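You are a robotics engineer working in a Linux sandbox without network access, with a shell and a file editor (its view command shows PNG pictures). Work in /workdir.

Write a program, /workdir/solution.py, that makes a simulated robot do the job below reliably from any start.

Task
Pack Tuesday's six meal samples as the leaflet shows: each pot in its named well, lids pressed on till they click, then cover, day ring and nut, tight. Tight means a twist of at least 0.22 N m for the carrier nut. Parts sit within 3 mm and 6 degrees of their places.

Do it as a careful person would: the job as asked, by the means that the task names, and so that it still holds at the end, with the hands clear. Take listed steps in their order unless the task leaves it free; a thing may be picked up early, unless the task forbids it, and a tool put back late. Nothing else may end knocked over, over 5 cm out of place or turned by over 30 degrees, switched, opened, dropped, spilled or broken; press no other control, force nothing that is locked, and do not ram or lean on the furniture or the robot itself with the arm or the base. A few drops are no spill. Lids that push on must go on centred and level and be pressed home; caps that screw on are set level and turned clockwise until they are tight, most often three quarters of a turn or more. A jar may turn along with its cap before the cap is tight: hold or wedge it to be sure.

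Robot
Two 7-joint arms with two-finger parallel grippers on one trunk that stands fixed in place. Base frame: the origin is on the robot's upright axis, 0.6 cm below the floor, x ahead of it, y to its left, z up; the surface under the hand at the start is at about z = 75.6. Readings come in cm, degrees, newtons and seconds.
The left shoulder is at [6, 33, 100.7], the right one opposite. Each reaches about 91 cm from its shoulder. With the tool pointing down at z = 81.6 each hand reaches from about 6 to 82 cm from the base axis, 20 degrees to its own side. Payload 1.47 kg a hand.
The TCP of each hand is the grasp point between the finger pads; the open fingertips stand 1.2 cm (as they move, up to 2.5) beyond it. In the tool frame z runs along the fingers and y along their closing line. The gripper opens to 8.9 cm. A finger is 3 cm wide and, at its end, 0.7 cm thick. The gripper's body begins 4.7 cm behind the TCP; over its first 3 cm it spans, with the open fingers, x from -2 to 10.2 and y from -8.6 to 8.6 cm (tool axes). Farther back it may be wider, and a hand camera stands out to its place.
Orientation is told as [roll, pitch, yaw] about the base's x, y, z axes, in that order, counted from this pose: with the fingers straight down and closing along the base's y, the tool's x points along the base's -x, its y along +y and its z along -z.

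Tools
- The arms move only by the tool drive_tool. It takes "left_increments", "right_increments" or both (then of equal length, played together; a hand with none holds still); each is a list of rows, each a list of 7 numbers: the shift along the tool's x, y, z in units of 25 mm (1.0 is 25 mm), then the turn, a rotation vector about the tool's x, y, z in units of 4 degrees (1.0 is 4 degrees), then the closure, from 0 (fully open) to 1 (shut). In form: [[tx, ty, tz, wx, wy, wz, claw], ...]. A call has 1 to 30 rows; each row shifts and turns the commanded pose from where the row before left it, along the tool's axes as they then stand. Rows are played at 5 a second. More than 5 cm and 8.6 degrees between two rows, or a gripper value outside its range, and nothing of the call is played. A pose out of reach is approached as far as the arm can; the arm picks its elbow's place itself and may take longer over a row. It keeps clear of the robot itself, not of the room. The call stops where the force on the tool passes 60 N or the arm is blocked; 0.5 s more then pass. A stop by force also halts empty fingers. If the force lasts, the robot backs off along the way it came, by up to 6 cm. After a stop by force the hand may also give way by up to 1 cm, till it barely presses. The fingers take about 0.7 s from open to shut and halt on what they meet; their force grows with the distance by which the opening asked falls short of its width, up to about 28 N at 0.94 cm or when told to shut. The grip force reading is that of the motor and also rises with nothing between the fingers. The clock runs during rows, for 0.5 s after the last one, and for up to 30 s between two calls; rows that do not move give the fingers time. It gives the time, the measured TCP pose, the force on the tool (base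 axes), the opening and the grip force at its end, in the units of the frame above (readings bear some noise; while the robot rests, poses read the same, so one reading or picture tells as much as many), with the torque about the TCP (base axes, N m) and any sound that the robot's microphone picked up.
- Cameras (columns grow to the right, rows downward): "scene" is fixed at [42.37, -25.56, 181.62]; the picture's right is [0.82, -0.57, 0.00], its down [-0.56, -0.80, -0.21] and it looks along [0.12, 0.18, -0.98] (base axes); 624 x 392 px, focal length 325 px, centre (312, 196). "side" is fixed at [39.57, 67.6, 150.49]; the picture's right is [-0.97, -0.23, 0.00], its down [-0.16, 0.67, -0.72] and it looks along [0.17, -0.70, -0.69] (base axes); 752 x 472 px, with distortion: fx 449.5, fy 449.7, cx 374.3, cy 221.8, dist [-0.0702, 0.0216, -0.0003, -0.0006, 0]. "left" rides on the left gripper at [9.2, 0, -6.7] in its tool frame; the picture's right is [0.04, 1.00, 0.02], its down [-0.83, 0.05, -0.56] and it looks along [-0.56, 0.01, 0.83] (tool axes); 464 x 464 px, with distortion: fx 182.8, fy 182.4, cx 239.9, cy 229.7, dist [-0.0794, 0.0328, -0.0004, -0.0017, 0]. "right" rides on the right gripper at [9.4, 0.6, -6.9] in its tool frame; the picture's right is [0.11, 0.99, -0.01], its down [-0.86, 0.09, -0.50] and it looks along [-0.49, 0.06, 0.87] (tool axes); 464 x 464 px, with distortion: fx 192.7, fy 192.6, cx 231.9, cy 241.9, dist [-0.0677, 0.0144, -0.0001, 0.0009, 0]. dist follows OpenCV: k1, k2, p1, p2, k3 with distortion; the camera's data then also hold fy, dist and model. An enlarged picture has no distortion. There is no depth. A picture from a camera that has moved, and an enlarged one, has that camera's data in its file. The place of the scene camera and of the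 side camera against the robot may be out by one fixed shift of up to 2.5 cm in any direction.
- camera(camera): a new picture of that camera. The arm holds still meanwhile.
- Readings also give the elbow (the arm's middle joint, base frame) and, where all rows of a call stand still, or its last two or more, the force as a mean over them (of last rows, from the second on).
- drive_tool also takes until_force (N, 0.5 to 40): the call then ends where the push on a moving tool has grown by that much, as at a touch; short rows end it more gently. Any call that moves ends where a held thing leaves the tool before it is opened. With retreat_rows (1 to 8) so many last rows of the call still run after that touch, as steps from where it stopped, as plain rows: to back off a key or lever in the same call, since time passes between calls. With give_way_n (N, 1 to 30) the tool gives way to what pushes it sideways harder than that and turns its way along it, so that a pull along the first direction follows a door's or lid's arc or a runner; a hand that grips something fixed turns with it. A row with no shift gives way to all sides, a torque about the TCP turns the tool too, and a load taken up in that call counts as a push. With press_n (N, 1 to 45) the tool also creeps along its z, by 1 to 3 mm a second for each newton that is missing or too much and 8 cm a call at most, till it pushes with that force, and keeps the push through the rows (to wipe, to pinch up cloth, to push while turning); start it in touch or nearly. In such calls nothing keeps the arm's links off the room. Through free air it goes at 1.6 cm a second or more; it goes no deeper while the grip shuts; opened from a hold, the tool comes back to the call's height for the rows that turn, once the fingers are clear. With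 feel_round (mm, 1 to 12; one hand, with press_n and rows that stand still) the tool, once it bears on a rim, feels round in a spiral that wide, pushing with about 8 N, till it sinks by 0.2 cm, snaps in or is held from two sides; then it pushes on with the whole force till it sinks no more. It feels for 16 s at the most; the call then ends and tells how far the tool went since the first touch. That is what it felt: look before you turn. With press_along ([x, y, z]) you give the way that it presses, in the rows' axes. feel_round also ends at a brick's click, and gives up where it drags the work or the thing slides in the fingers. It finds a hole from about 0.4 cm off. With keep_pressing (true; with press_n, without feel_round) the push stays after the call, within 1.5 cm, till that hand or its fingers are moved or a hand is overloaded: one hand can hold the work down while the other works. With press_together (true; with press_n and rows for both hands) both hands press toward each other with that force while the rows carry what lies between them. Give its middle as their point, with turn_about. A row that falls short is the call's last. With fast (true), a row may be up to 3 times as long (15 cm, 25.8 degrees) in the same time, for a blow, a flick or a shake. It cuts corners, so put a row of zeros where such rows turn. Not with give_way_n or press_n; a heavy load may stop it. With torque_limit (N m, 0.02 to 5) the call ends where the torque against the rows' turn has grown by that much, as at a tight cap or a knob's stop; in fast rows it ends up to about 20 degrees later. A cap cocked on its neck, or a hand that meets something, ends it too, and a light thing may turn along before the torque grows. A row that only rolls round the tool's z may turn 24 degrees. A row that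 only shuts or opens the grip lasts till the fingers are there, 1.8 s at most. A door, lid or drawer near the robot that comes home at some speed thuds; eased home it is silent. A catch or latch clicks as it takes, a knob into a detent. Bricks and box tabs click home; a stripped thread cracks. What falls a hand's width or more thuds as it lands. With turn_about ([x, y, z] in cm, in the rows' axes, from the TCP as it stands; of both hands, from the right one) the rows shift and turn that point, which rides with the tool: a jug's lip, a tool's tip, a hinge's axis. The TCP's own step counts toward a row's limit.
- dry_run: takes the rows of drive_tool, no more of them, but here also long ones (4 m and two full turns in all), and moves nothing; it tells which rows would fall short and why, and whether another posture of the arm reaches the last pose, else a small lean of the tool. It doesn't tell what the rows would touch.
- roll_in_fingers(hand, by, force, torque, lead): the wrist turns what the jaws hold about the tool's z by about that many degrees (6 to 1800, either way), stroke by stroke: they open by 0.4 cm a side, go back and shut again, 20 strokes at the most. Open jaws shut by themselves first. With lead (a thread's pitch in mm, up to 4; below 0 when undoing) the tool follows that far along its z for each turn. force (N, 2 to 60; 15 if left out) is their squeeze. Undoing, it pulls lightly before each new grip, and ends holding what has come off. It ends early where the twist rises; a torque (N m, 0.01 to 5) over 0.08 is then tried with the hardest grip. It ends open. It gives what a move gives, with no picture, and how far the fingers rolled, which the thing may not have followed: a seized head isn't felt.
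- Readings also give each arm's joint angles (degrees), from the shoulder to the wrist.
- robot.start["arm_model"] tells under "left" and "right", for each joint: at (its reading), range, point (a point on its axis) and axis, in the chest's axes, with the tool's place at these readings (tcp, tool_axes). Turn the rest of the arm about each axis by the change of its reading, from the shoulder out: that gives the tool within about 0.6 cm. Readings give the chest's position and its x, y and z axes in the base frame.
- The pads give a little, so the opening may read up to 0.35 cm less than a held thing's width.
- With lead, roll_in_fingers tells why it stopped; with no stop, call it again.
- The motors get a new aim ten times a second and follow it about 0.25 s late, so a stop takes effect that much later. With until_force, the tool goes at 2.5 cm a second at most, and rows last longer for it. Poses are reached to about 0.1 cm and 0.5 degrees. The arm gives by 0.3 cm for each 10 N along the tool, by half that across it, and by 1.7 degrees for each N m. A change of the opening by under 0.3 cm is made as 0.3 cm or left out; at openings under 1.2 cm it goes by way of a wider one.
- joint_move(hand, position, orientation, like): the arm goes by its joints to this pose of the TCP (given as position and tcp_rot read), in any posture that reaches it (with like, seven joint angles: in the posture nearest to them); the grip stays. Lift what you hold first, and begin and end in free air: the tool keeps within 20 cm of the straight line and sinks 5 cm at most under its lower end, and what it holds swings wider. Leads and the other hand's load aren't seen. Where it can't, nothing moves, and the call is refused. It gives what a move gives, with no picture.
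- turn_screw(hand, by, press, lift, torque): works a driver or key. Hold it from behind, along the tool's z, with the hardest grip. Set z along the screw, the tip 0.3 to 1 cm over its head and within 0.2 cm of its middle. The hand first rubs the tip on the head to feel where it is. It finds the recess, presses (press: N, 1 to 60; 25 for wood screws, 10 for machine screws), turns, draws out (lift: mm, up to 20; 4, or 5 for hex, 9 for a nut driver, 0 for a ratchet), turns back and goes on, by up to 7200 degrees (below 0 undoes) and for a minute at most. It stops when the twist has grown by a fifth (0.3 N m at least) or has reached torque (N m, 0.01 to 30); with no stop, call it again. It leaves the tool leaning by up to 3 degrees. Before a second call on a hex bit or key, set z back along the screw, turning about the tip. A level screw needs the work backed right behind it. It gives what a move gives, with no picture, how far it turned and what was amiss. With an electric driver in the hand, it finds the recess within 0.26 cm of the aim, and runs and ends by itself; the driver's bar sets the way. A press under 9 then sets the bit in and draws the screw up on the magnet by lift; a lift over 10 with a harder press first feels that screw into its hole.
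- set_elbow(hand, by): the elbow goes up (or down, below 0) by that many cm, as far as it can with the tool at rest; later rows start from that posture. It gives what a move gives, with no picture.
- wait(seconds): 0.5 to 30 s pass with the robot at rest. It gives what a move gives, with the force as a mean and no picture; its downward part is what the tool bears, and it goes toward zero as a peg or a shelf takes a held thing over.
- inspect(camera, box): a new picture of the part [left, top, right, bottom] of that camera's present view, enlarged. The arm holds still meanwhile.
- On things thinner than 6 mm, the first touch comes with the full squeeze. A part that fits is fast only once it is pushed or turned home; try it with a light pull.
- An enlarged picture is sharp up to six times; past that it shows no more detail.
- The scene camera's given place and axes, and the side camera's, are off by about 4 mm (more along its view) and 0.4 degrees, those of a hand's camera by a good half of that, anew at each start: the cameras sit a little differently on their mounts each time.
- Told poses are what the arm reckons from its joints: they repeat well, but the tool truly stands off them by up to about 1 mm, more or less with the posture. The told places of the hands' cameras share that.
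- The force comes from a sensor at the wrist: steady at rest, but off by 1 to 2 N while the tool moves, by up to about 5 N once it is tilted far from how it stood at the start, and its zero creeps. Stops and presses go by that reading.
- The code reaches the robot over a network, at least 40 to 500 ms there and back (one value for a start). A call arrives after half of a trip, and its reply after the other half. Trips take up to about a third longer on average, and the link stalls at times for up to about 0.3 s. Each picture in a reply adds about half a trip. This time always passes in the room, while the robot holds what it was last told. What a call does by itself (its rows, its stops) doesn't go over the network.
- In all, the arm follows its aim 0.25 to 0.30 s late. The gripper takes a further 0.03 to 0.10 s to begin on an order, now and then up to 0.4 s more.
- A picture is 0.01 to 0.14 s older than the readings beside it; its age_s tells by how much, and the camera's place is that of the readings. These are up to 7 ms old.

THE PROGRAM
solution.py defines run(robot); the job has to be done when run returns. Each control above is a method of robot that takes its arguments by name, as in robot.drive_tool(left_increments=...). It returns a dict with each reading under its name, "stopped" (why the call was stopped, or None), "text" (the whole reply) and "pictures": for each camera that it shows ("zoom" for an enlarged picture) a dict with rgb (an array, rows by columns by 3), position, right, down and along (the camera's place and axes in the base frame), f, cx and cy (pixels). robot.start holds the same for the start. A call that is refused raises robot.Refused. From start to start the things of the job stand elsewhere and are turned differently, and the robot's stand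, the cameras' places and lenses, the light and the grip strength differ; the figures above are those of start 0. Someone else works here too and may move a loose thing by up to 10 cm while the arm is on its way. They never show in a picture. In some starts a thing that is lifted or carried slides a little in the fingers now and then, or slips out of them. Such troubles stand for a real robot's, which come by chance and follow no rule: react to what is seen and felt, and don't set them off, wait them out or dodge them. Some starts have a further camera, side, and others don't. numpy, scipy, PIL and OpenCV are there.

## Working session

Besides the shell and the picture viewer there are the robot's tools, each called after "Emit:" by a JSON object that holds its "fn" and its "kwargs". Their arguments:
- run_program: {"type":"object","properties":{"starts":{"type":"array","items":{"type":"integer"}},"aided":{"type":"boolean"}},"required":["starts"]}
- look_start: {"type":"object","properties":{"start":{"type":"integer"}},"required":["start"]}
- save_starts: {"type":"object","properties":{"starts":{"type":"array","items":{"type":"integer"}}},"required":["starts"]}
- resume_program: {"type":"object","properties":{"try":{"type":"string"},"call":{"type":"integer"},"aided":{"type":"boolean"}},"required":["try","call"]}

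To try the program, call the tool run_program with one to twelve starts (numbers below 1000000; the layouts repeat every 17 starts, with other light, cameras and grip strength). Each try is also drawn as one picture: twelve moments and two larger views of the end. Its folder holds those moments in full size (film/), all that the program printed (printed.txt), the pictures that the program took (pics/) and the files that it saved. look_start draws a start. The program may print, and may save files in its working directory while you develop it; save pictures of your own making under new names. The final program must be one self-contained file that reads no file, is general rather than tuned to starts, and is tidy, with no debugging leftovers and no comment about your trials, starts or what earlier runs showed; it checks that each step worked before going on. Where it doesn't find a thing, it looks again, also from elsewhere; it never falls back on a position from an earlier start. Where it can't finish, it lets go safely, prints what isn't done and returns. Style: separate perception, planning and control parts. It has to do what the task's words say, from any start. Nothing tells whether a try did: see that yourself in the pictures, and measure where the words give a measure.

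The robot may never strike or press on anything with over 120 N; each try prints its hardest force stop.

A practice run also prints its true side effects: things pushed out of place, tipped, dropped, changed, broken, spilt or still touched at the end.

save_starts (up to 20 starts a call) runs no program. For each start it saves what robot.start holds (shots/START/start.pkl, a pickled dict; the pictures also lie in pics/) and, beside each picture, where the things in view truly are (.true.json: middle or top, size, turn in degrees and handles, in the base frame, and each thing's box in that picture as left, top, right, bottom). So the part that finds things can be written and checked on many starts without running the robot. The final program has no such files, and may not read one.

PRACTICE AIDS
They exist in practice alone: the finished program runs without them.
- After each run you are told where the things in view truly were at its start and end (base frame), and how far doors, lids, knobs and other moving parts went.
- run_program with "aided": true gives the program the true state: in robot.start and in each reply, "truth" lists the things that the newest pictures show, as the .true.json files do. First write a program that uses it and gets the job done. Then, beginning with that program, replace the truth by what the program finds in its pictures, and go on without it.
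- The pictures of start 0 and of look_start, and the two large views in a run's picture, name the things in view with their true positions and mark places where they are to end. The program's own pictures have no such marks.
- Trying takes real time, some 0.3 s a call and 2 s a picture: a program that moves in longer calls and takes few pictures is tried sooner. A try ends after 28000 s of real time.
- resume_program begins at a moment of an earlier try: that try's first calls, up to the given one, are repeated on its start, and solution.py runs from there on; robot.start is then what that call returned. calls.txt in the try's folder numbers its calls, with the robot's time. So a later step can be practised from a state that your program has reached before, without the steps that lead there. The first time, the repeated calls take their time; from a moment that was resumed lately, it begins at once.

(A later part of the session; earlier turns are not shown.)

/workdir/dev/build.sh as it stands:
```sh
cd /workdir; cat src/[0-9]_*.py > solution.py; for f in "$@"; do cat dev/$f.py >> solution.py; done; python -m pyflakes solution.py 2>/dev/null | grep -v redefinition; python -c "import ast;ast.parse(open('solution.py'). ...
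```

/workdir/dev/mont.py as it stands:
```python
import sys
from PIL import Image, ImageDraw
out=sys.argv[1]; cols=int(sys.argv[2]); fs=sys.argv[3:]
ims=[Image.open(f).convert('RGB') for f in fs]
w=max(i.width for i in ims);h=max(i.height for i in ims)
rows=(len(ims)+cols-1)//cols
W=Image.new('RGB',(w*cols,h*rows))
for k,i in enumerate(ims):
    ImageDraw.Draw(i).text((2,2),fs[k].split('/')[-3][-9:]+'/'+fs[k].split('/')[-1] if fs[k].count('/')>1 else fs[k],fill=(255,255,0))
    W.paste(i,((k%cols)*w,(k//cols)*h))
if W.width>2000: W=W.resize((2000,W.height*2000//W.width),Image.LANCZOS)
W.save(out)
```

Emit:
{"fn": "run_program", "kwargs": {"starts": [200001,250004,300007,350010,400013,450016,500019,550022,600025,650028,700031,750034]}}

```text
start 200001: the program ran to its end; ended at 815 s after 405 calls; force stops 0; side effects: none; picture: runs/030_start200001/film.png
truly, at the start (base frame, cm): sample carrier middle [48.8, -3.4, 81.0], turned -101.0 degrees; soup sample pot middle [46.9, -33.9, 78.5], turned -126.0 degrees; stew sample pot middle [45.2, -26.4, 78.5], turned 160.0 degrees; peas sample pot middle [48.5, -19.2, 78.5], turned -120.0 degrees; mash sample pot middle [50.7, 24.1, 78.5], turned 154.0 degrees; carrots sample pot middle [50.0, 15.6, 78.5], turned 165.0 degrees; berries sample pot middle [51.9, 30.5, 78.5], turned -144.0 degrees; carrier cover middle [62.6, 22.5, 76.7], turned 55.0 degrees; tuesday ring middle [55.5, -26.7, 76.4], turned -72.0 degrees; sample lid middle [42.1, 13.5, 76.6], turned 58.0 degrees; sample lid middle [43.6, 31.0, 76.6], turned 112.0 degrees; sample lid middle [43.2, 22.9, 76.6], turned -42.0 degrees; sample lid middle [39.9, -35.2, 76.6], turned -56.0 degrees; sample lid middle [37.6, -19.5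, 76.6], turned -12.0 degrees; sample lid middle [37.4, -26.4, 76.6], turned 15.0 degrees; carrier nut middle [60.5, -22.5, 76.7], turned -59.0 degrees
truly, at the end (base frame, cm): sample carrier middle [48.7, -3.4, 81.0], turned -103.0 degrees; soup sample pot middle [50.0, 3.0, 79.2], turned -103.0 degrees; stew sample pot middle [54.8, -1.4, 79.2], turned 110.0 degrees; peas sample pot middle [53.5, -7.9, 79.2], turned -108.0 degrees; mash sample pot middle [47.2, -9.7, 79.2], turned 99.0 degrees; carrots sample pot middle [42.4, -5.5, 79.2], turned 159.0 degrees; berries sample pot middle [43.8, 1.0, 79.2], turned 161.0 degrees; carrier cover middle [48.7, -3.4, 83.2], turned 5.0 degrees; tuesday ring middle [48.7, -3.4, 84.6], turned -49.0 degrees; sample lid middle [47.2, -9.7, 81.5], turned -14.0 degrees; sample lid middle [50.0, 3.0, 81.5], turned 22.0 degrees; sample lid middle [54.8, -1.4, 81.5], turned -115.0 degrees; sample lid middle [53.5, -7.9, 81.5], turned -82.0 degrees; sample lid middle [42.4, -5.5, 81.5], turned -61.0 degrees; sample lid middle [43.8, 1.0, 81.5], turned 38.0 degrees; carrier nut middle [48.7, -3.4, 86.0], turned 44.0 degrees
All is packed, every lid clicked and the nut took 0.41 N m.

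start 250004: the program ran to its end; ended at 935 s after 409 calls; force stops 1, the hardest at 60 N; side effects: none; picture: runs/030_start250004/film.png
truly, at the start (base frame, cm): sample carrier middle [46.8, 13.0, 81.5], turned -84.0 degrees; soup sample pot middle [48.5, 37.5, 78.8], turned -133.0 degrees; stew sample pot middle [50.1, 29.4, 78.8], turned -177.0 degrees; peas sample pot middle [48.9, -5.0, 78.8], turned -18.0 degrees; mash sample pot middle [49.5, -20.7, 78.8], turned 52.0 degrees; carrots sample pot middle [47.3, -12.8, 78.8], turned 156.0 degrees; berries sample pot middle [49.3, 47.4, 78.8], turned -23.0 degrees; carrier cover middle [59.7, 35.2, 77.0], turned 96.0 degrees; tuesday ring middle [57.7, -12.2, 76.7], turned -157.0 degrees; sample lid middle [39.7, 31.9, 76.9], turned -86.0 degrees; sample lid middle [41.3, 45.5, 76.9], turned 152.0 degrees; sample lid middle [39.4, 38.8, 76.9], turned 86.0 degrees; sample lid middle [41.1, -21.3, 76.9], turned 88.0 degrees; sample lid middle [40.5, -3.9, 76.9], turned 38.0 degrees; sample lid middle [39.9, -13.8, 76.9], turned -179.0 degrees; carrier nut middle [61.0, -6.2, 77.0], turned 141.0 degrees
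truly, at the end (base frame, cm): sample carrier middle [46.7, 13.0, 81.5], turned -85.0 degrees; soup sample pot middle [46.0, 19.6, 79.5], turned -97.0 degrees; stew sample pot middle [52.2, 16.8, 79.5], turned 172.0 degrees; peas sample pot middle [52.8, 10.2, 79.5], turned -23.0 degrees; mash sample pot middle [47.2, 6.2, 79.5], turned 90.0 degrees; carrots sample pot middle [41.0, 9.0, 79.5], turned -174.0 degrees; berries sample pot middle [40.4, 15.8, 79.5], turned -86.0 degrees; carrier cover middle [46.7, 13.0, 83.7], turned 65.0 degrees; tuesday ring middle [46.7, 12.9, 85.2], turned -122.0 degrees; sample lid middle [47.2, 6.2, 82.0], turned 118.0 degrees; sample lid middle [40.4, 15.8, 82.0], turned 110.0 degrees; sample lid middle [41.0, 9.0, 82.0], turned 44.0 degrees; sample lid middle [46.0, 19.6, 82.0], turned 160.0 degrees; sample lid middle [52.8, 10.2, 82.0], turned -5.0 degrees; sample lid middle [52.2, 16.8, 82.0], turned 141.0 degrees; carrier nut middle [46.7, 13.0, 86.7], turned 29.0 degrees
Setback: the cover slipped out of the left hand.
All is packed, every lid clicked and the nut took 0.42 N m.

start 300007: the program ran to its end; ended at 889 s after 400 calls; force stops 0; side effects: none; picture: runs/030_start300007/film.png
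truly, at the start (base frame, cm): sample carrier middle [54.3, 4.3, 80.9], turned 4.0 degrees; soup sample pot middle [48.5, 36.3, 78.1], turned 146.0 degrees; stew sample pot middle [48.6, -27.8, 78.1], turned -5.0 degrees; peas sample pot middle [50.8, -20.0, 78.1], turned 119.0 degrees; mash sample pot middle [50.7, 19.4, 78.1], turned 12.0 degrees; carrots sample pot middle [47.9, 27.9, 78.1], turned 118.0 degrees; berries sample pot middle [50.0, -11.6, 78.1], turned -7.0 degrees; carrier cover middle [60.7, 29.4, 76.1], turned -103.0 degrees; tuesday ring middle [57.8, -22.1, 75.8], turned -158.0 degrees; sample lid middle [39.4, 20.1, 76.0], turned 4.0 degrees; sample lid middle [38.6, 39.6, 76.0], turned 154.0 degrees; sample lid middle [38.8, 30.5, 76.0], turned -27.0 degrees; sample lid middle [38.4, -29.7, 76.0], turned -89.0 degrees; sample lid middle [40.6, -10.4, 76.0], turned 130.0 degrees; sample lid middle [38.1, -21.7, 76.0], turned 58.0 degrees; carrier nut middle [64.8, -19.0, 76.1], turned -82.0 degrees
truly, at the end (base frame, cm): sample carrier middle [54.3, 4.3, 80.9], turned 3.0 degrees; soup sample pot middle [46.9, 3.9, 78.9], turned 110.0 degrees; stew sample pot middle [50.4, 10.4, 78.9], turned 39.0 degrees; peas sample pot middle [57.7, 10.8, 78.9], turned 122.0 degrees; mash sample pot middle [61.6, 4.6, 78.9], turned 73.0 degrees; carrots sample pot middle [58.1, -1.7, 78.9], turned 69.0 degrees; berries sample pot middle [50.9, -2.2, 78.9], turned -14.0 degrees; carrier cover middle [54.2, 4.3, 83.3], turned -127.0 degrees; tuesday ring middle [54.2, 4.4, 84.9], turned -128.0 degrees; sample lid middle [58.1, -1.7, 81.5], turned -21.0 degrees; sample lid middle [61.6, 4.6, 81.5], turned 101.0 degrees; sample lid middle [57.7,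 10.8, 81.5], turned -65.0 degrees; sample lid middle [50.9, -2.2, 81.5], turned 23.0 degrees; sample lid middle [46.9, 3.9, 81.5], turned 125.0 degrees; sample lid middle [50.4, 10.4, 81.5], turned 77.0 degrees; carrier nut middle [54.3, 4.3, 86.5], turned 19.0 degrees
All is packed, every lid clicked and the nut took 0.42 N m.

start 350010: the program ran to its end; ended at 936 s after 393 calls; force stops 0; side effects: none; picture: runs/030_start350010/film.png
truly, at the start (base frame, cm): sample carrier middle [54.8, 1.8, 82.0], turned -87.0 degrees; soup sample pot middle [47.8, 37.3, 79.3], turned -144.0 degrees; stew sample pot middle [52.3, 19.8, 79.3], turned -120.0 degrees; peas sample pot middle [56.3, -30.3, 79.3], turned -153.0 degrees; mash sample pot middle [49.5, 26.9, 79.3], turned 24.0 degrees; carrots sample pot middle [56.1, -15.0, 79.3], turned 67.0 degrees; berries sample pot middle [54.2, -23.1, 79.3], turned 9.0 degrees; carrier cover middle [63.2, 28.1, 77.3], turned 154.0 degrees; tuesday ring middle [63.7, -24.6, 77.0], turned 68.0 degrees; sample lid middle [41.7, 19.5, 77.2], turned -3.0 degrees; sample lid middle [40.4, 37.3, 77.2], turned -159.0 degrees; sample lid middle [40.8, 27.6, 77.2], turned -164.0 degrees; sample lid middle [49.0, -32.5, 77.2], turned 111.0 degrees; sample lid middle [47.2, -14.9, 77.2], turned -167.0 degrees; sample lid middle [46.3, -25.0, 77.2], turned 16.0 degrees; carrier nut middle [73.2, -20.8, 77.3], turned -95.0 degrees
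truly, at the end (base frame, cm): sample carrier middle [54.8, 1.8, 82.0], turned -87.0 degrees; soup sample pot middle [54.2, 8.9, 80.0], turned -102.0 degrees; stew sample pot middle [60.7, 5.6, 80.0], turned -119.0 degrees; peas sample pot middle [61.0, -1.4, 80.0], turned -140.0 degrees; mash sample pot middle [55.1, -5.3, 80.0], turned -11.0 degrees; carrots sample pot middle [48.7, -2.1, 80.0], turned 37.0 degrees; berries sample pot middle [48.3, 5.1, 80.0], turned 60.0 degrees; carrier cover middle [54.7, 1.9, 84.4], turned 100.0 degrees; tuesday ring middle [54.7, 1.9, 85.9], turned 92.0 degrees; sample lid middle [48.7, -2.1, 82.6], turned -21.0 degrees; sample lid middle [55.1, -5.3, 82.6], turned 94.0 degrees; sample lid middle [54.2, 8.9, 82.6], turned 172.0 degrees; sample lid middle [60.7, 5.6, 82.6], turned 106.0 degrees; sample lid middle [61.0, -1.4, 82.6], turned 145.0 degrees; sample lid middle [48.3, 5.1, 82.6], turned 70.0 degrees; carrier nut middle [54.8, 1.8, 87.5], turned 74.0 degrees
All is packed, every lid clicked and the nut took 0.40 N m.

start 400013: the program ran to its end; ended at 795 s after 396 calls; force stops 0; side effects: none; picture: runs/030_start400013/film.png
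truly, at the start (base frame, cm): sample carrier middle [56.3, 1.9, 80.5], turned -108.0 degrees; soup sample pot middle [58.0, 34.2, 77.6], turned -55.0 degrees; stew sample pot middle [55.3, 17.9, 77.6], turned -175.0 degrees; peas sample pot middle [51.8, -24.7, 77.6], turned -2.0 degrees; mash sample pot middle [53.0, -34.7, 77.6], turned 41.0 degrees; carrots sample pot middle [55.0, -15.6, 77.6], turned -8.0 degrees; berries sample pot middle [55.6, 26.1, 77.6], turned 82.0 degrees; carrier cover middle [67.8, 23.1, 75.6], turned -131.0 degrees; tuesday ring middle [61.2, -25.1, 75.3], turned 87.0 degrees; sample lid middle [44.8, 18.1, 75.5], turned 75.0 degrees; sample lid middle [49.0, 36.3, 75.5], turned -125.0 degrees; sample lid middle [48.2, 28.1, 75.5], turned -165.0 degrees; sample lid middle [43.2, -33.9, 75.5], turned -84.0 degrees; sample lid middle [45.5, -15.1, 75.5], turned -55.0 degrees; sample lid middle [44.1, -25.9, 75.5], turned 97.0 degrees; carrier nut middle [72.2, -18.1, 75.6], turned -11.0 degrees
truly, at the end (base frame, cm): sample carrier middle [56.2, 1.9, 80.5], turned -108.0 degrees; soup sample pot middle [58.3, 8.9, 78.4], turned -28.0 degrees; stew sample pot middle [63.2, 3.4, 78.4], turned 173.0 degrees; peas sample pot middle [60.9, -3.6, 78.4], turned 34.0 degrees; mash sample pot middle [53.7, -5.1, 78.4], turned 77.0 degrees; carrots sample pot middle [48.8, 0.3, 78.4], turned -20.0 degrees; berries sample pot middle [51.2, 7.4, 78.4], turned 47.0 degrees; carrier cover middle [56.1, 1.9, 82.9], turned -173.0 degrees; tuesday ring middle [56.1, 1.8, 84.5], turned 110.0 degrees; sample lid middle [53.7, -5.1, 81.0], turned -158.0 degrees; sample lid middle [58.3, 8.9, 81.0], turned -48.0 degrees; sample lid middle [63.2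, 3.4, 81.0], turned -147.0 degrees; sample lid middle [48.8, 0.3, 81.0], turned -11.0 degrees; sample lid middle [60.9, -3.6, 81.0], turned -120.0 degrees; sample lid middle [51.2, 7.4, 81.0], turned 91.0 degrees; carrier nut middle [56.2, 1.9, 86.1], turned 126.0 degrees
All is packed, every lid clicked and the nut took 0.38 N m.

start 450016: the program ran to its end; ended at 756 s after 394 calls; force stops 0; side effects: none; picture: runs/030_start450016/film.png
truly, at the start (base frame, cm): sample carrier middle [65.6, 12.2, 82.2], turned -85.0 degrees; soup sample pot middle [62.9, -3.7, 79.4], turned -175.0 degrees; stew sample pot middle [60.8, 28.6, 79.4], turned -136.0 degrees; peas sample pot middle [63.3, 38.9, 79.4], turned 121.0 degrees; mash sample pot middle [60.9, 48.4, 79.4], turned 131.0 degrees; carrots sample pot middle [62.0, -12.4, 79.4], turned -135.0 degrees; berries sample pot middle [63.0, -20.1, 79.4], turned -87.0 degrees; carrier cover middle [74.3, 36.5, 77.4], turned -177.0 degrees; tuesday ring middle [69.6, -12.7, 77.1], turned 172.0 degrees; sample lid middle [54.1, 30.3, 77.3], turned -61.0 degrees; sample lid middle [53.9, 46.3, 77.3], turned -170.0 degrees; sample lid middle [54.7, 39.1, 77.3], turned -44.0 degrees; sample lid middle [55.7, -20.9, 77.3], turned -6.0 degrees; sample lid middle [53.3, -5.3, 77.3], turned -37.0 degrees; sample lid middle [52.1, -13.0, 77.3], turned 84.0 degrees; carrier nut middle [76.0, -9.5, 77.4], turned -153.0 degrees
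truly, at the end (base frame, cm): sample carrier middle [65.5, 12.2, 82.2], turned -85.0 degrees; soup sample pot middle [64.8, 19.3, 80.1], turned -93.0 degrees; stew sample pot middle [71.3, 16.3, 80.1], turned -142.0 degrees; peas sample pot middle [71.9, 9.2, 80.1], turned 55.0 degrees; mash sample pot middle [66.0, 5.1, 80.1], turned 73.0 degrees; carrots sample pot middle [59.5, 8.1, 80.1], turned -159.0 degrees; berries sample pot middle [58.9, 15.3, 80.1], turned -15.0 degrees; carrier cover middle [65.4, 12.2, 84.5], turned 158.0 degrees; tuesday ring middle [65.4, 12.1, 86.1], turned -121.0 degrees; sample lid middle [71.9, 9.2, 82.7], turned -121.0 degrees; sample lid middle [66.0, 5.1, 82.7], turned 113.0 degrees; sample lid middle [71.3, 16.3, 82.7], turned -15.0 degrees; sample lid middle [59.5, 8.1, 82.7], turned -24.0 degrees; sample lid middle [64.8, 19.3, 82.7], turned -103.0 degrees; sample lid middle [58.9, 15.3, 82.7], turned 120.0 degrees; carrier nut middle [65.5, 12.2, 87.6], turned -46.0 degrees
All is packed, every lid clicked and the nut took 0.39 N m.

start 500019: the program ran to its end; ended at 797 s after 398 calls; force stops 0; side effects: none; picture: runs/030_start500019/film.png
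truly, at the start (base frame, cm): sample carrier middle [66.0, 10.1, 80.4], turned -106.0 degrees; soup sample pot middle [62.9, -17.3, 77.9], turned 99.0 degrees; stew sample pot middle [57.4, 34.2, 77.9], turned -174.0 degrees; peas sample pot middle [61.4, 39.7, 77.9], turned 133.0 degrees; mash sample pot middle [56.3, 27.8, 77.9], turned -176.0 degrees; carrots sample pot middle [65.0, -25.0, 77.9], turned -15.0 degrees; berries sample pot middle [59.5, -10.3, 77.9], turned -122.0 degrees; carrier cover middle [70.3, 32.6, 76.2], turned -7.0 degrees; tuesday ring middle [69.8, -15.1, 75.9], turned 112.0 degrees; sample lid middle [49.7, 27.2, 76.0], turned 146.0 degrees; sample lid middle [49.8, 42.4, 76.0], turned 76.0 degrees; sample lid middle [50.3, 35.3, 76.0], turned -158.0 degrees; sample lid middle [56.7, -25.4, 76.0], turned 116.0 degrees; sample lid middle [51.3, -11.9, 76.0], turned 107.0 degrees; sample lid middle [55.5, -18.7, 76.0], turned 75.0 degrees; carrier nut middle [74.8, -10.0, 76.2], turned 177.0 degrees
truly, at the end (base frame, cm): sample carrier middle [66.0, 10.1, 80.4], turned -106.0 degrees; soup sample pot middle [67.7, 16.3, 78.6], turned -147.0 degrees; stew sample pot middle [72.1, 11.7, 78.6], turned -179.0 degrees; peas sample pot middle [70.4, 5.5, 78.6], turned -179.0 degrees; mash sample pot middle [64.2, 4.0, 78.6], turned 117.0 degrees; carrots sample pot middle [59.8, 8.6, 78.6], turned -69.0 degrees; berries sample pot middle [61.4, 14.7, 78.6], turned -107.0 degrees; carrier cover middle [66.1, 10.1, 82.5], turned -31.0 degrees; tuesday ring middle [65.9, 10.1, 83.9], turned 172.0 degrees; sample lid middle [59.8, 8.6, 80.9], turned 55.0 degrees; sample lid middle [64.2, 4.0, 80.9], turned -68.0 degrees; sample lid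 middle [67.7, 16.3, 80.9], turned 154.0 degrees; sample lid middle [61.4, 14.7, 80.9], turned 39.0 degrees; sample lid middle [70.4, 5.5, 80.9], turned 143.0 degrees; sample lid middle [72.1, 11.7, 80.9], turned 87.0 degrees; carrier nut middle [66.0, 10.1, 85.3], turned 34.0 degrees
All is packed, every lid clicked and the nut took 0.42 N m.

start 550022: the program ran to its end; ended at 879 s after 414 calls; force stops 0; side effects: none; picture: runs/030_start550022/film.png
truly, at the start (base frame, cm): sample carrier middle [64.9, 6.5, 81.2], turned -86.0 degrees; soup sample pot middle [60.9, -21.1, 78.4], turned 126.0 degrees; stew sample pot middle [62.0, -29.9, 78.4], turned 34.0 degrees; peas sample pot middle [64.7, 39.1, 78.4], turned 1.0 degrees; mash sample pot middle [64.5, 22.9, 78.4], turned 118.0 degrees; carrots sample pot middle [62.0, -13.2, 78.4], turned 123.0 degrees; berries sample pot middle [63.8, 31.3, 78.4], turned -74.0 degrees; carrier cover middle [76.4, 27.0, 76.4], turned -47.0 degrees; tuesday ring middle [69.1, -19.2, 76.1], turned -131.0 degrees; sample lid middle [56.3, 26.1, 76.3], turned -68.0 degrees; sample lid middle [55.9, 41.2, 76.3], turned -159.0 degrees; sample lid middle [55.7, 33.9, 76.3], turned -178.0 degrees; sample lid middle [53.6, -29.3, 76.3], turned 57.0 degrees; sample lid middle [50.6, -10.0, 76.3], turned 106.0 degrees; sample lid middle [51.5, -19.1, 76.3], turned -11.0 degrees; carrier nut middle [77.0, -18.0, 76.4], turned -104.0 degrees
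truly, at the end (base frame, cm): sample carrier middle [64.9, 6.5, 81.2], turned -86.0 degrees; soup sample pot middle [64.3, 13.7, 79.1], turned -180.0 degrees; stew sample pot middle [70.8, 10.5, 79.1], turned -19.0 degrees; peas sample pot middle [71.3, 3.3, 79.1], turned -51.0 degrees; mash sample pot middle [65.3, -0.9, 79.1], turned 75.0 degrees; carrots sample pot middle [58.7, 2.4, 79.1], turned 93.0 degrees; berries sample pot middle [58.3, 9.8, 79.1], turned -98.0 degrees; carrier cover middle [64.9, 6.4, 83.6], turned -28.0 degrees; tuesday ring middle [64.8, 6.4, 85.2], turned -63.0 degrees; sample lid middle [71.3, 3.3, 81.7], turned -122.0 degrees; sample lid middle [58.3, 9.8, 81.7], turned 81.0 degrees; sample lid middle [64.3, 13.7, 81.7], turned 67.0 degrees; sample lid middle [58.7, 2.4, 81.7], turned 75.0 degrees; sample lid middle [65.3, -0.9, 81.7], turned -15.0 degrees; sample lid middle [70.8, 10.5, 81.7], turned 80.0 degrees; carrier nut middle [64.9, 6.5, 86.8], turned -169.0 degrees
Setback: the peas pot isn't where it was.
All is packed, every lid clicked and the nut took 0.39 N m.

start 600025: the program ran to its end; ended at 858 s after 399 calls; force stops 0; side effects: none; picture: runs/030_start600025/film.png
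truly, at the start (base frame, cm): sample carrier middle [54.6, 9.2, 80.2], turned -98.0 degrees; soup sample pot middle [52.9, -8.3, 77.7], turned -117.0 degrees; stew sample pot middle [49.4, 32.2, 77.7], turned 16.0 degrees; peas sample pot middle [52.4, -15.8, 77.7], turned 3.0 degrees; mash sample pot middle [49.7, 26.3, 77.7], turned -84.0 degrees; carrots sample pot middle [50.1, 42.0, 77.7], turned -71.0 degrees; berries sample pot middle [51.9, -21.7, 77.7], turned -80.0 degrees; carrier cover middle [63.9, 32.5, 75.9], turned -74.0 degrees; tuesday ring middle [59.4, -16.0, 75.6], turned 41.0 degrees; sample lid middle [41.7, 26.3, 75.8], turned 170.0 degrees; sample lid middle [41.7, 40.9, 75.8], turned 59.0 degrees; sample lid middle [43.0, 34.3, 75.8], turned -125.0 degrees; sample lid middle [43.0, -22.7, 75.8], turned 62.0 degrees; sample lid middle [46.8, -9.8, 75.8], turned 33.0 degrees; sample lid middle [45.9, -16.3, 75.8], turned -59.0 degrees; carrier nut middle [65.6, -14.6, 75.9], turned 76.0 degrees
truly, at the end (base frame, cm): sample carrier middle [54.6, 9.2, 80.2], turned -98.0 degrees; soup sample pot middle [55.6, 15.5, 78.3], turned -46.0 degrees; stew sample pot middle [60.5, 11.5, 78.3], turned -7.0 degrees; peas sample pot middle [59.5, 5.2, 78.3], turned 33.0 degrees; mash sample pot middle [53.5, 2.9, 78.3], turned -137.0 degrees; carrots sample pot middle [48.5, 6.9, 78.3], turned -112.0 degrees; berries sample pot middle [49.5, 13.3, 78.3], turned -45.0 degrees; carrier cover middle [54.6, 9.2, 82.3], turned -139.0 degrees; tuesday ring middle [54.5, 9.2, 83.7], turned 89.0 degrees; sample lid middle [49.5, 13.3, 80.6], turned 154.0 degrees; sample lid middle [53.5, 2.9, 80.6], turned -77.0 degrees; sample lid middle [55.6,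 15.5, 80.6], turned -113.0 degrees; sample lid middle [48.5, 6.9, 80.6], turned 170.0 degrees; sample lid middle [59.5, 5.2, 80.6], turned 27.0 degrees; sample lid middle [60.5, 11.5, 80.6], turned 12.0 degrees; carrier nut middle [54.6, 9.2, 85.1], turned -146.0 degrees
Setback: the lid isn't where it was.
All is packed, every lid clicked and the nut took 0.41 N m.

start 650028: the program ran to its end; ended at 796 s after 401 calls; force stops 0; side effects: none; picture: runs/030_start650028/film.png
truly, at the start (base frame, cm): sample carrier middle [47.3, 10.3, 81.6], turned -97.0 degrees; soup sample pot middle [45.6, -5.5, 78.8], turned 171.0 degrees; stew sample pot middle [42.4, 34.9, 78.8], turned -102.0 degrees; peas sample pot middle [41.7, -22.1, 78.8], turned -15.0 degrees; mash sample pot middle [44.7, 26.1, 78.8], turned -77.0 degrees; carrots sample pot middle [41.3, 45.6, 78.8], turned -173.0 degrees; berries sample pot middle [42.9, -12.9, 78.8], turned -18.0 degrees; carrier cover middle [56.6, -21.4, 76.8], turned -147.0 degrees; tuesday ring middle [55.1, 34.3, 76.5], turned -6.0 degrees; sample lid middle [32.3, -22.1, 76.7], turned -28.0 degrees; sample lid middle [35.2, -7.3, 76.7], turned 76.0 degrees; sample lid middle [34.4, -15.4, 76.7], turned -2.0 degrees; sample lid middle [36.3, 26.6, 76.7], turned -8.0 degrees; sample lid middle [34.0, 43.7, 76.7], turned 93.0 degrees; sample lid middle [33.1, 34.1, 76.7], turned -86.0 degrees; carrier nut middle [61.1, 41.0, 76.8], turned 2.0 degrees
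truly, at the end (base frame, cm): sample carrier middle [47.3, 10.3, 81.5], turned -97.0 degrees; soup sample pot middle [48.2, 17.3, 79.5], turned 166.0 degrees; stew sample pot middle [53.8, 13.1, 79.5], turned -125.0 degrees; peas sample pot middle [52.9, 6.0, 79.5], turned 3.0 degrees; mash sample pot middle [46.3, 3.1, 79.5], turned -124.0 degrees; carrots sample pot middle [40.6, 7.5, 79.5], turned 139.0 degrees; berries sample pot middle [41.5, 14.7, 79.5], turned 5.0 degrees; carrier cover middle [47.3, 10.2, 83.9], turned -111.0 degrees; tuesday ring middle [47.2, 10.3, 85.5], turned -36.0 degrees; sample lid middle [46.3, 3.1, 82.1], turned 14.0 degrees; sample lid middle [52.9, 6.0, 82.1], turned 118.0 degrees; sample lid middle [48.2, 17.3, 82.1], turned 124.0 degrees; sample lid middle [53.8, 13.1, 82.1], turned 10.0 degrees; sample lid middle [40.6, 7.5, 82.1], turned 45.0 degrees; sample lid middle [41.5, 14.7, 82.1], turned 130.0 degrees; carrier nut middle [47.3, 10.3, 87.0], turned 31.0 degrees
All is packed, every lid clicked and the nut took 0.52 N m.

start 700031: the program ran to its end; ended at 786 s after 397 calls; force stops 0; side effects: none; picture: runs/030_start700031/film.png
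truly, at the start (base frame, cm): sample carrier middle [47.5, 8.4, 80.3], turned -101.0 degrees; soup sample pot middle [50.6, -26.8, 77.5], turned -135.0 degrees; stew sample pot middle [44.5, 34.6, 77.5], turned -14.0 degrees; peas sample pot middle [45.3, 42.3, 77.5], turned 157.0 degrees; mash sample pot middle [43.1, 23.6, 77.5], turned -132.0 degrees; carrots sample pot middle [46.3, -9.3, 77.5], turned -140.0 degrees; berries sample pot middle [49.4, -16.5, 77.5], turned -61.0 degrees; carrier cover middle [55.6, 31.7, 75.5], turned 70.0 degrees; tuesday ring middle [56.0, -16.7, 75.2], turned -12.0 degrees; sample lid middle [34.4, 22.9, 75.4], turned -21.0 degrees; sample lid middle [35.0, 40.0, 75.4], turned 39.0 degrees; sample lid middle [34.5, 30.9, 75.4], turned -43.0 degrees; sample lid middle [41.1, -26.9, 75.4], turned 11.0 degrees; sample lid middle [36.7, -10.8, 75.4], turned 160.0 degrees; sample lid middle [40.7, -19.6, 75.4], turned 52.0 degrees; carrier nut middle [64.9, -10.5, 75.5], turned 134.0 degrees
truly, at the end (base frame, cm): sample carrier middle [47.5, 8.4, 80.3], turned -101.0 degrees; soup sample pot middle [48.7, 15.4, 78.3], turned -106.0 degrees; stew sample pot middle [54.2, 10.7, 78.3], turned -38.0 degrees; peas sample pot middle [52.8, 3.7, 78.3], turned 104.0 degrees; mash sample pot middle [46.0, 1.1, 78.3], turned -180.0 degrees; carrots sample pot middle [40.5, 6.0, 78.3], turned -128.0 degrees; berries sample pot middle [41.9, 13.2, 78.3], turned -31.0 degrees; carrier cover middle [47.5, 8.3, 82.7], turned 45.0 degrees; tuesday ring middle [47.4, 8.4, 84.3], turned 18.0 degrees; sample lid middle [46.0, 1.1, 80.9], turned -38.0 degrees; sample lid middle [54.2, 10.7, 80.9], turned 87.0 degrees; sample lid middle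 [41.9, 13.2, 80.9], turned -43.0 degrees; sample lid middle [48.7, 15.4, 80.9], turned 65.0 degrees; sample lid middle [40.5, 6.0, 80.9], turned -140.0 degrees; sample lid middle [52.8, 3.7, 80.9], turned 28.0 degrees; carrier nut middle [47.5, 8.4, 85.9], turned 0.0 degrees
All is packed, every lid clicked and the nut took 0.42 N m.

start 750034: the program ran to its end; ended at 994 s after 425 calls; force stops 0; side effects: none; picture: runs/030_start750034/film.png
truly, at the start (base frame, cm): sample carrier middle [62.6, 11.5, 82.0], turned -90.0 degrees; soup sample pot middle [59.4, -23.0, 79.2], turned 6.0 degrees; stew sample pot middle [58.3, 44.4, 79.2], turned 133.0 degrees; peas sample pot middle [60.6, 27.2, 79.2], turned -65.0 degrees; mash sample pot middle [61.1, -16.5, 79.2], turned -154.0 degrees; carrots sample pot middle [60.8, -8.3, 79.2], turned 130.0 degrees; berries sample pot middle [60.6, 33.9, 79.2], turned -107.0 degrees; carrier cover middle [72.7, 35.4, 77.2], turned -9.0 degrees; tuesday ring middle [69.5, -16.2, 76.9], turned 24.0 degrees; sample lid middle [52.4, 26.9, 77.1], turned 87.0 degrees; sample lid middle [50.2, 46.6, 77.1], turned -123.0 degrees; sample lid middle [52.0, 36.2, 77.1], turned -41.0 degrees; sample lid middle [51.2, -23.0, 77.1], turned -129.0 degrees; sample lid middle [49.5, -8.3, 77.1], turned 165.0 degrees; sample lid middle [50.6, -15.4, 77.1], turned 27.0 degrees; carrier nut middle [77.7, -11.1, 77.2], turned -23.0 degrees
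truly, at the end (base frame, cm): sample carrier middle [55.9, 10.8, 82.0], turned -90.0 degrees; soup sample pot middle [55.9, 18.2, 79.9], turned 60.0 degrees; stew sample pot middle [62.1, 14.3, 79.9], turned 104.0 degrees; peas sample pot middle [62.0, 7.1, 79.9], turned -89.0 degrees; mash sample pot middle [55.7, 3.6, 79.9], turned -117.0 degrees; carrots sample pot middle [49.5, 7.4, 79.9], turned 130.0 degrees; berries sample pot middle [49.6, 14.5, 79.9], turned -133.0 degrees; carrier cover middle [55.9, 10.9, 84.4], turned -33.0 degrees; tuesday ring middle [55.9, 10.9, 86.0], turned 49.0 degrees; sample lid middle [62.0, 7.1, 82.6], turned 38.0 degrees; sample lid middle [55.7, 3.6, 82.6], turned 137.0 degrees; sample lid middle [62.1, 14.3, 82.6], turned -11.0 degrees; sample lid middle [55.9, 18.2, 82.6], turned -112.0 degrees; sample lid middle [49.5, 7.4, 82.6], turned -100.0 degrees; sample lid middle [49.6, 14.5, 82.6], turned 57.0 degrees; carrier nut middle [55.9, 10.8, 87.6], turned -81.0 degrees
Setback: the views of the carrier don't agree.
All is packed, every lid clicked and the nut took 0.42 N m.
```

```bash
cd /workdir && cp solution.py out/banked_030.py; ls runs/030_start250004 runs/030_start250004/film; head -c 700 runs/030_start250004/calls.txt; echo; grep -nE "60 N|passed|block|left the tool" runs/030_start250004/calls.txt | cut -c1-400; head -24 runs/030_start750034/calls.txt | cut -c1-200
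```

```text
runs/030_start250004:
calls.txt
film
film.png
pics
printed.txt
solution.py

runs/030_start250004/film:
00_0s.png
01_38s.png
02_69s.png
03_122s.png
04_175s.png
05_218s.png
06_307s.png
07_380s.png
08_527s.png
09_738s.png
10_827s.png
11_935s.png
1 0.2 s camera
2 0.8 s camera
3 3.7 s joint_move
4 6.1 s joint_move
5 11.2 s drive_tool
6 11.6 s inspect
7 15.1 s drive_tool
8 15.4 s inspect
9 20.4 s drive_tool
10 20.8 s inspect
11 23.0 s drive_tool
12 26.4 s drive_tool
13 32.2 s drive_tool
14 34.4 s drive_tool
15 38.2 s drive_tool
16 38.7 s inspect
17 42.0 s drive_tool
18 42.4 s inspect
19 47.5 s drive_tool
20 53.0 s drive_tool
21 53.5 s inspect
22 56.7 s drive_tool
23 57.1 s inspect
24 62.1 s drive_tool
25 62.4 s inspect
26 65.1 s drive_tool
27 65.6 s inspect
28 68.9 s drive_tool
29 69.3 s inspect
30 72.6 s drive_tool
31 73.0 s inspect
32 76.8 s drive_tool
33 77.3 s inspect
34 81.0 s drive_tool
35 81.3 s inspect
36 84.7 s drive_tool
37 8
1 0.2 s camera
2 0.6 s camera
3 7.2 s joint_move
4 10.4 s joint_move
5 15.8 s drive_tool
6 16.0 s inspect
7 19.4 s drive_tool
8 19.7 s inspect
9 24.7 s drive_tool
10 24.9 s inspect
11 27.1 s drive_tool
12 30.1 s drive_tool
13 34.5 s drive_tool
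14 36.5 s drive_tool
15 39.9 s drive_tool
16 40.1 s inspect
17 43.3 s drive_tool
18 43.7 s inspect
19 45.5 s drive_tool
20 47.9 s drive_tool
21 51.1 s joint_move
22 53.0 s joint_move
23 59.2 s drive_tool
24 59.5 s inspect
```

View /workdir/runs/030_start250004/film.png

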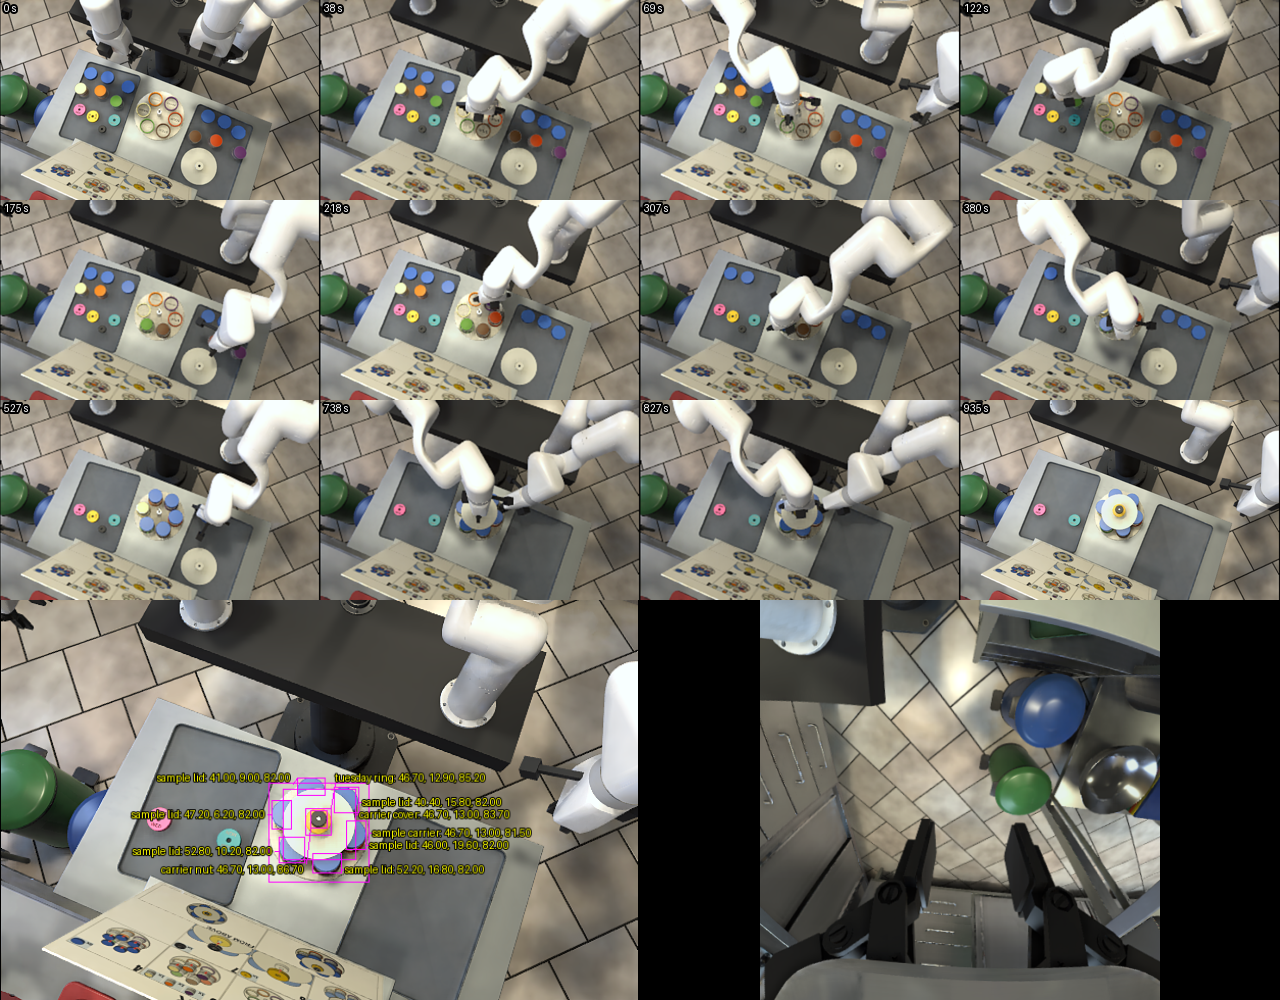

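```bash
cd /workdir && bash dev/build.sh debug; ls runs/030_start750034/pics | head -24 | tr '\n' ' '; python dev/mont.py out/m1.png 4 $(ls runs/030_start750034/pics/*zoom.png | head -8)
```

```text
000_left.json 000_left.png 000_right.json 000_right.png 000_scene.json 000_scene.png 000_side.json 000_side.png 001_left.json 001_left.png 002_right.json 002_right.png 008_zoom.json 008_zoom.png 010_zoom.json 010_zoom.png 013_zoom.json 013_zoom.png 021_zoom.json 021_zoom.png 024_zoom.json 024_zoom.png 032_zoom.json 032_zoom.png 
```

View /workdir/out/m1.png

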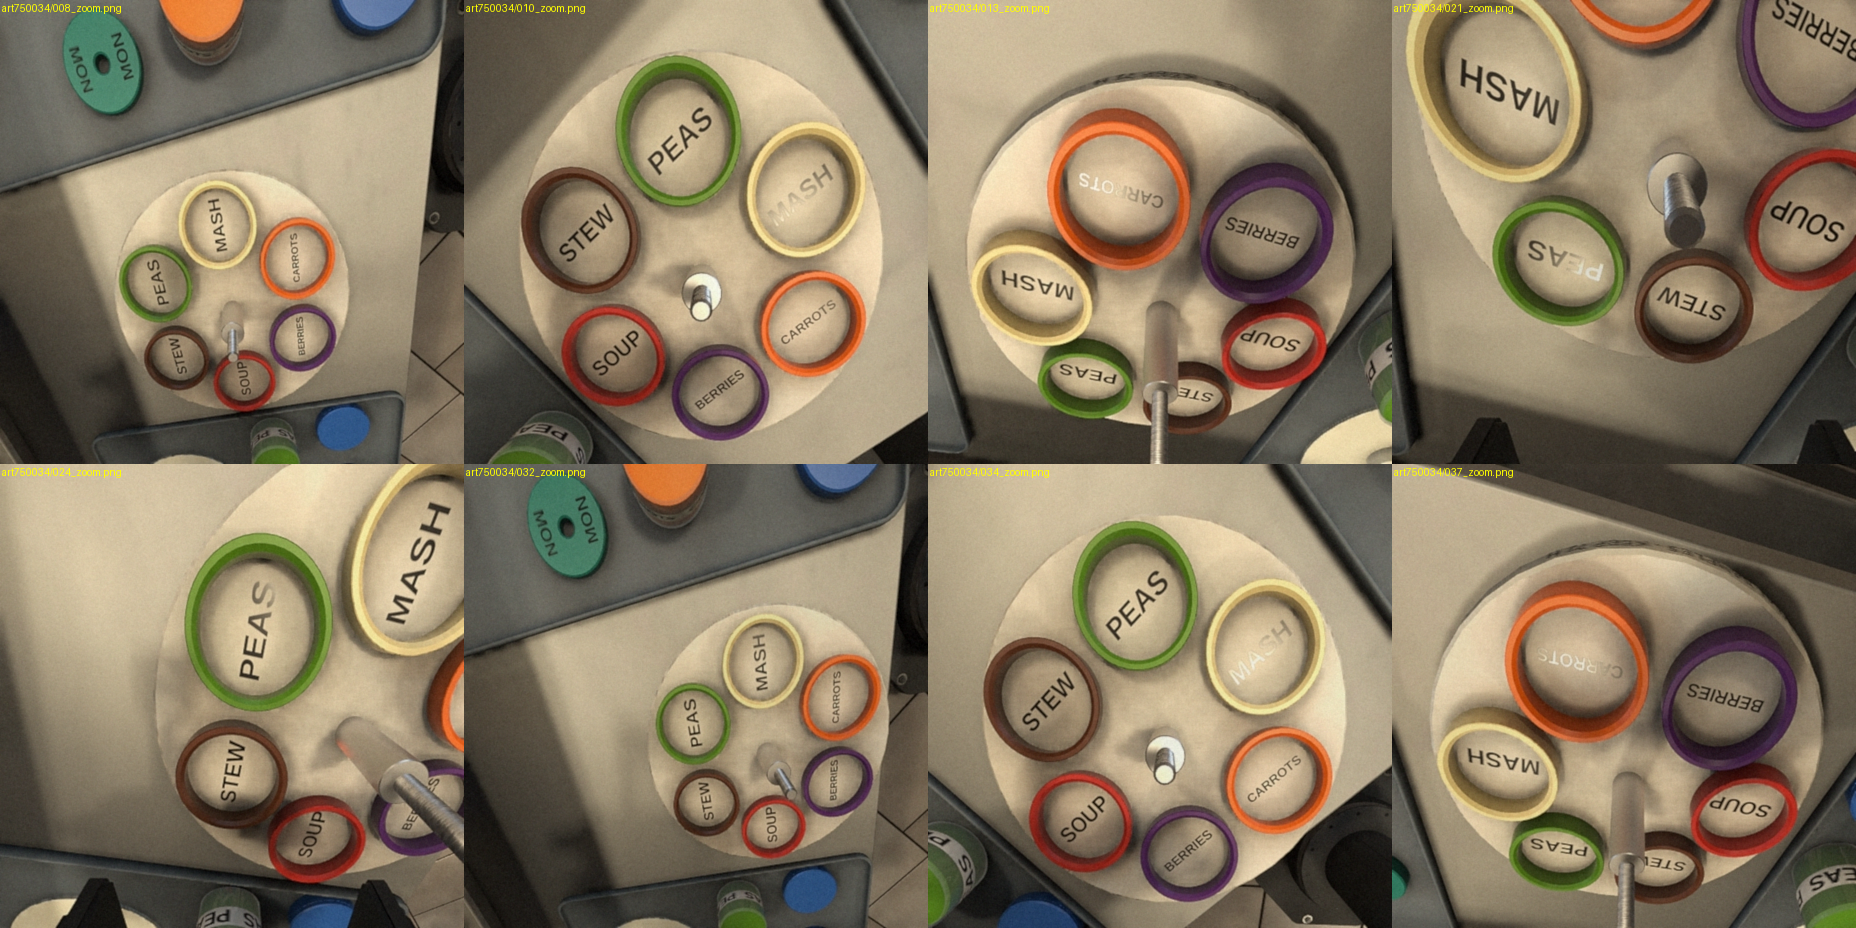

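Emit:
{"fn": "run_program", "kwargs": {"starts": [250004,650028], "aided": true}}

```text
start 250004: the program ran to its end; ended at 923 s after 401 calls; force stops 0; side effects: none; picture: runs/031_start250004/film.png
truly, at the start (base frame, cm): sample carrier middle [46.8, 13.0, 81.5], turned -84.0 degrees; soup sample pot middle [48.5, 37.5, 78.8], turned -133.0 degrees; stew sample pot middle [50.1, 29.4, 78.8], turned -177.0 degrees; peas sample pot middle [48.9, -5.0, 78.8], turned -18.0 degrees; mash sample pot middle [49.5, -20.7, 78.8], turned 52.0 degrees; carrots sample pot middle [47.3, -12.8, 78.8], turned 156.0 degrees; berries sample pot middle [49.3, 47.4, 78.8], turned -23.0 degrees; carrier cover middle [59.7, 35.2, 77.0], turned 96.0 degrees; tuesday ring middle [57.7, -12.2, 76.7], turned -157.0 degrees; sample lid middle [39.7, 31.9, 76.9], turned -86.0 degrees; sample lid middle [41.3, 45.5, 76.9], turned 152.0 degrees; sample lid middle [39.4, 38.8, 76.9], turned 86.0 degrees; sample lid middle [41.1, -21.3, 76.9], turned 88.0 degrees; sample lid middle [40.5, -3.9, 76.9], turned 38.0 degrees; sample lid middle [39.9, -13.8, 76.9], turned -179.0 degrees; carrier nut middle [61.0, -6.2, 77.0], turned 141.0 degrees
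truly, at the end (base frame, cm): sample carrier middle [53.6, 14.3, 81.5], turned -85.0 degrees; soup sample pot middle [52.8, 21.1, 79.5], turned -97.0 degrees; stew sample pot middle [59.0, 18.2, 79.5], turned -177.0 degrees; peas sample pot middle [59.6, 11.5, 79.5], turned -41.0 degrees; mash sample pot middle [54.0, 7.6, 79.5], turned 91.0 degrees; carrots sample pot middle [47.9, 10.5, 79.5], turned -175.0 degrees; berries sample pot middle [47.3, 17.2, 79.5], turned -82.0 degrees; carrier cover middle [53.5, 14.4, 83.7], turned 72.0 degrees; tuesday ring middle [53.5, 14.3, 85.2], turned -121.0 degrees; sample lid middle [54.0, 7.6, 82.0], turned 119.0 degrees; sample lid middle [47.3, 17.2, 82.0], turned 110.0 degrees; sample lid middle [47.9, 10.5, 82.0], turned 45.0 degrees; sample lid middle [59.0, 18.2, 82.0], turned 100.0 degrees; sample lid middle [59.6, 11.5, 82.0], turned -40.0 degrees; sample lid middle [52.8, 21.1, 82.0], turned -27.0 degrees; carrier nut middle [53.6, 14.3, 86.7], turned 34.0 degrees
40 Setback: the views of the carrier don't agree.
923 All is packed, every lid clicked and the nut took 0.46 N m.

start 650028: the program ran to its end; ended at 827 s after 416 calls; force stops 0; side effects: none; picture: runs/031_start650028/film.png
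truly, at the start (base frame, cm): sample carrier middle [47.3, 10.3, 81.6], turned -97.0 degrees; soup sample pot middle [45.6, -5.5, 78.8], turned 171.0 degrees; stew sample pot middle [42.4, 34.9, 78.8], turned -102.0 degrees; peas sample pot middle [41.7, -22.1, 78.8], turned -15.0 degrees; mash sample pot middle [44.7, 26.1, 78.8], turned -77.0 degrees; carrots sample pot middle [41.3, 45.6, 78.8], turned -173.0 degrees; berries sample pot middle [42.9, -12.9, 78.8], turned -18.0 degrees; carrier cover middle [56.6, -21.4, 76.8], turned -147.0 degrees; tuesday ring middle [55.1, 34.3, 76.5], turned -6.0 degrees; sample lid middle [32.3, -22.1, 76.7], turned -28.0 degrees; sample lid middle [35.2, -7.3, 76.7], turned 76.0 degrees; sample lid middle [34.4, -15.4, 76.7], turned -2.0 degrees; sample lid middle [36.3, 26.6, 76.7], turned -8.0 degrees; sample lid middle [34.0, 43.7, 76.7], turned 93.0 degrees; sample lid middle [33.1, 34.1, 76.7], turned -86.0 degrees; carrier nut middle [61.1, 41.0, 76.8], turned 2.0 degrees
truly, at the end (base frame, cm): sample carrier middle [47.3, 10.3, 81.5], turned -97.0 degrees; soup sample pot middle [48.1, 17.5, 79.5], turned 165.0 degrees; stew sample pot middle [53.8, 13.1, 79.5], turned -130.0 degrees; peas sample pot middle [52.9, 6.0, 79.5], turned 3.0 degrees; mash sample pot middle [46.3, 3.1, 79.5], turned -124.0 degrees; carrots sample pot middle [40.7, 7.5, 79.5], turned 139.0 degrees; berries sample pot middle [41.5, 14.7, 79.5], turned 6.0 degrees; carrier cover middle [47.3, 10.4, 83.9], turned -117.0 degrees; tuesday ring middle [47.3, 10.3, 85.5], turned -37.0 degrees; sample lid middle [46.3, 3.1, 82.1], turned 14.0 degrees; sample lid middle [52.9, 6.0, 82.1], turned 117.0 degrees; sample lid middle [41.5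, 14.7, 82.1], turned 10.0 degrees; sample lid middle [53.8, 13.1, 82.1], turned 10.0 degrees; sample lid middle [40.7, 7.5, 82.1], turned 45.0 degrees; sample lid middle [48.1, 17.5, 82.1], turned -109.0 degrees; carrier nut middle [47.3, 10.3, 87.0], turned 32.0 degrees
128 Setback: the stew pot isn't where it was.
827 All is packed, every lid clicked and the nut took 0.44 N m.
```

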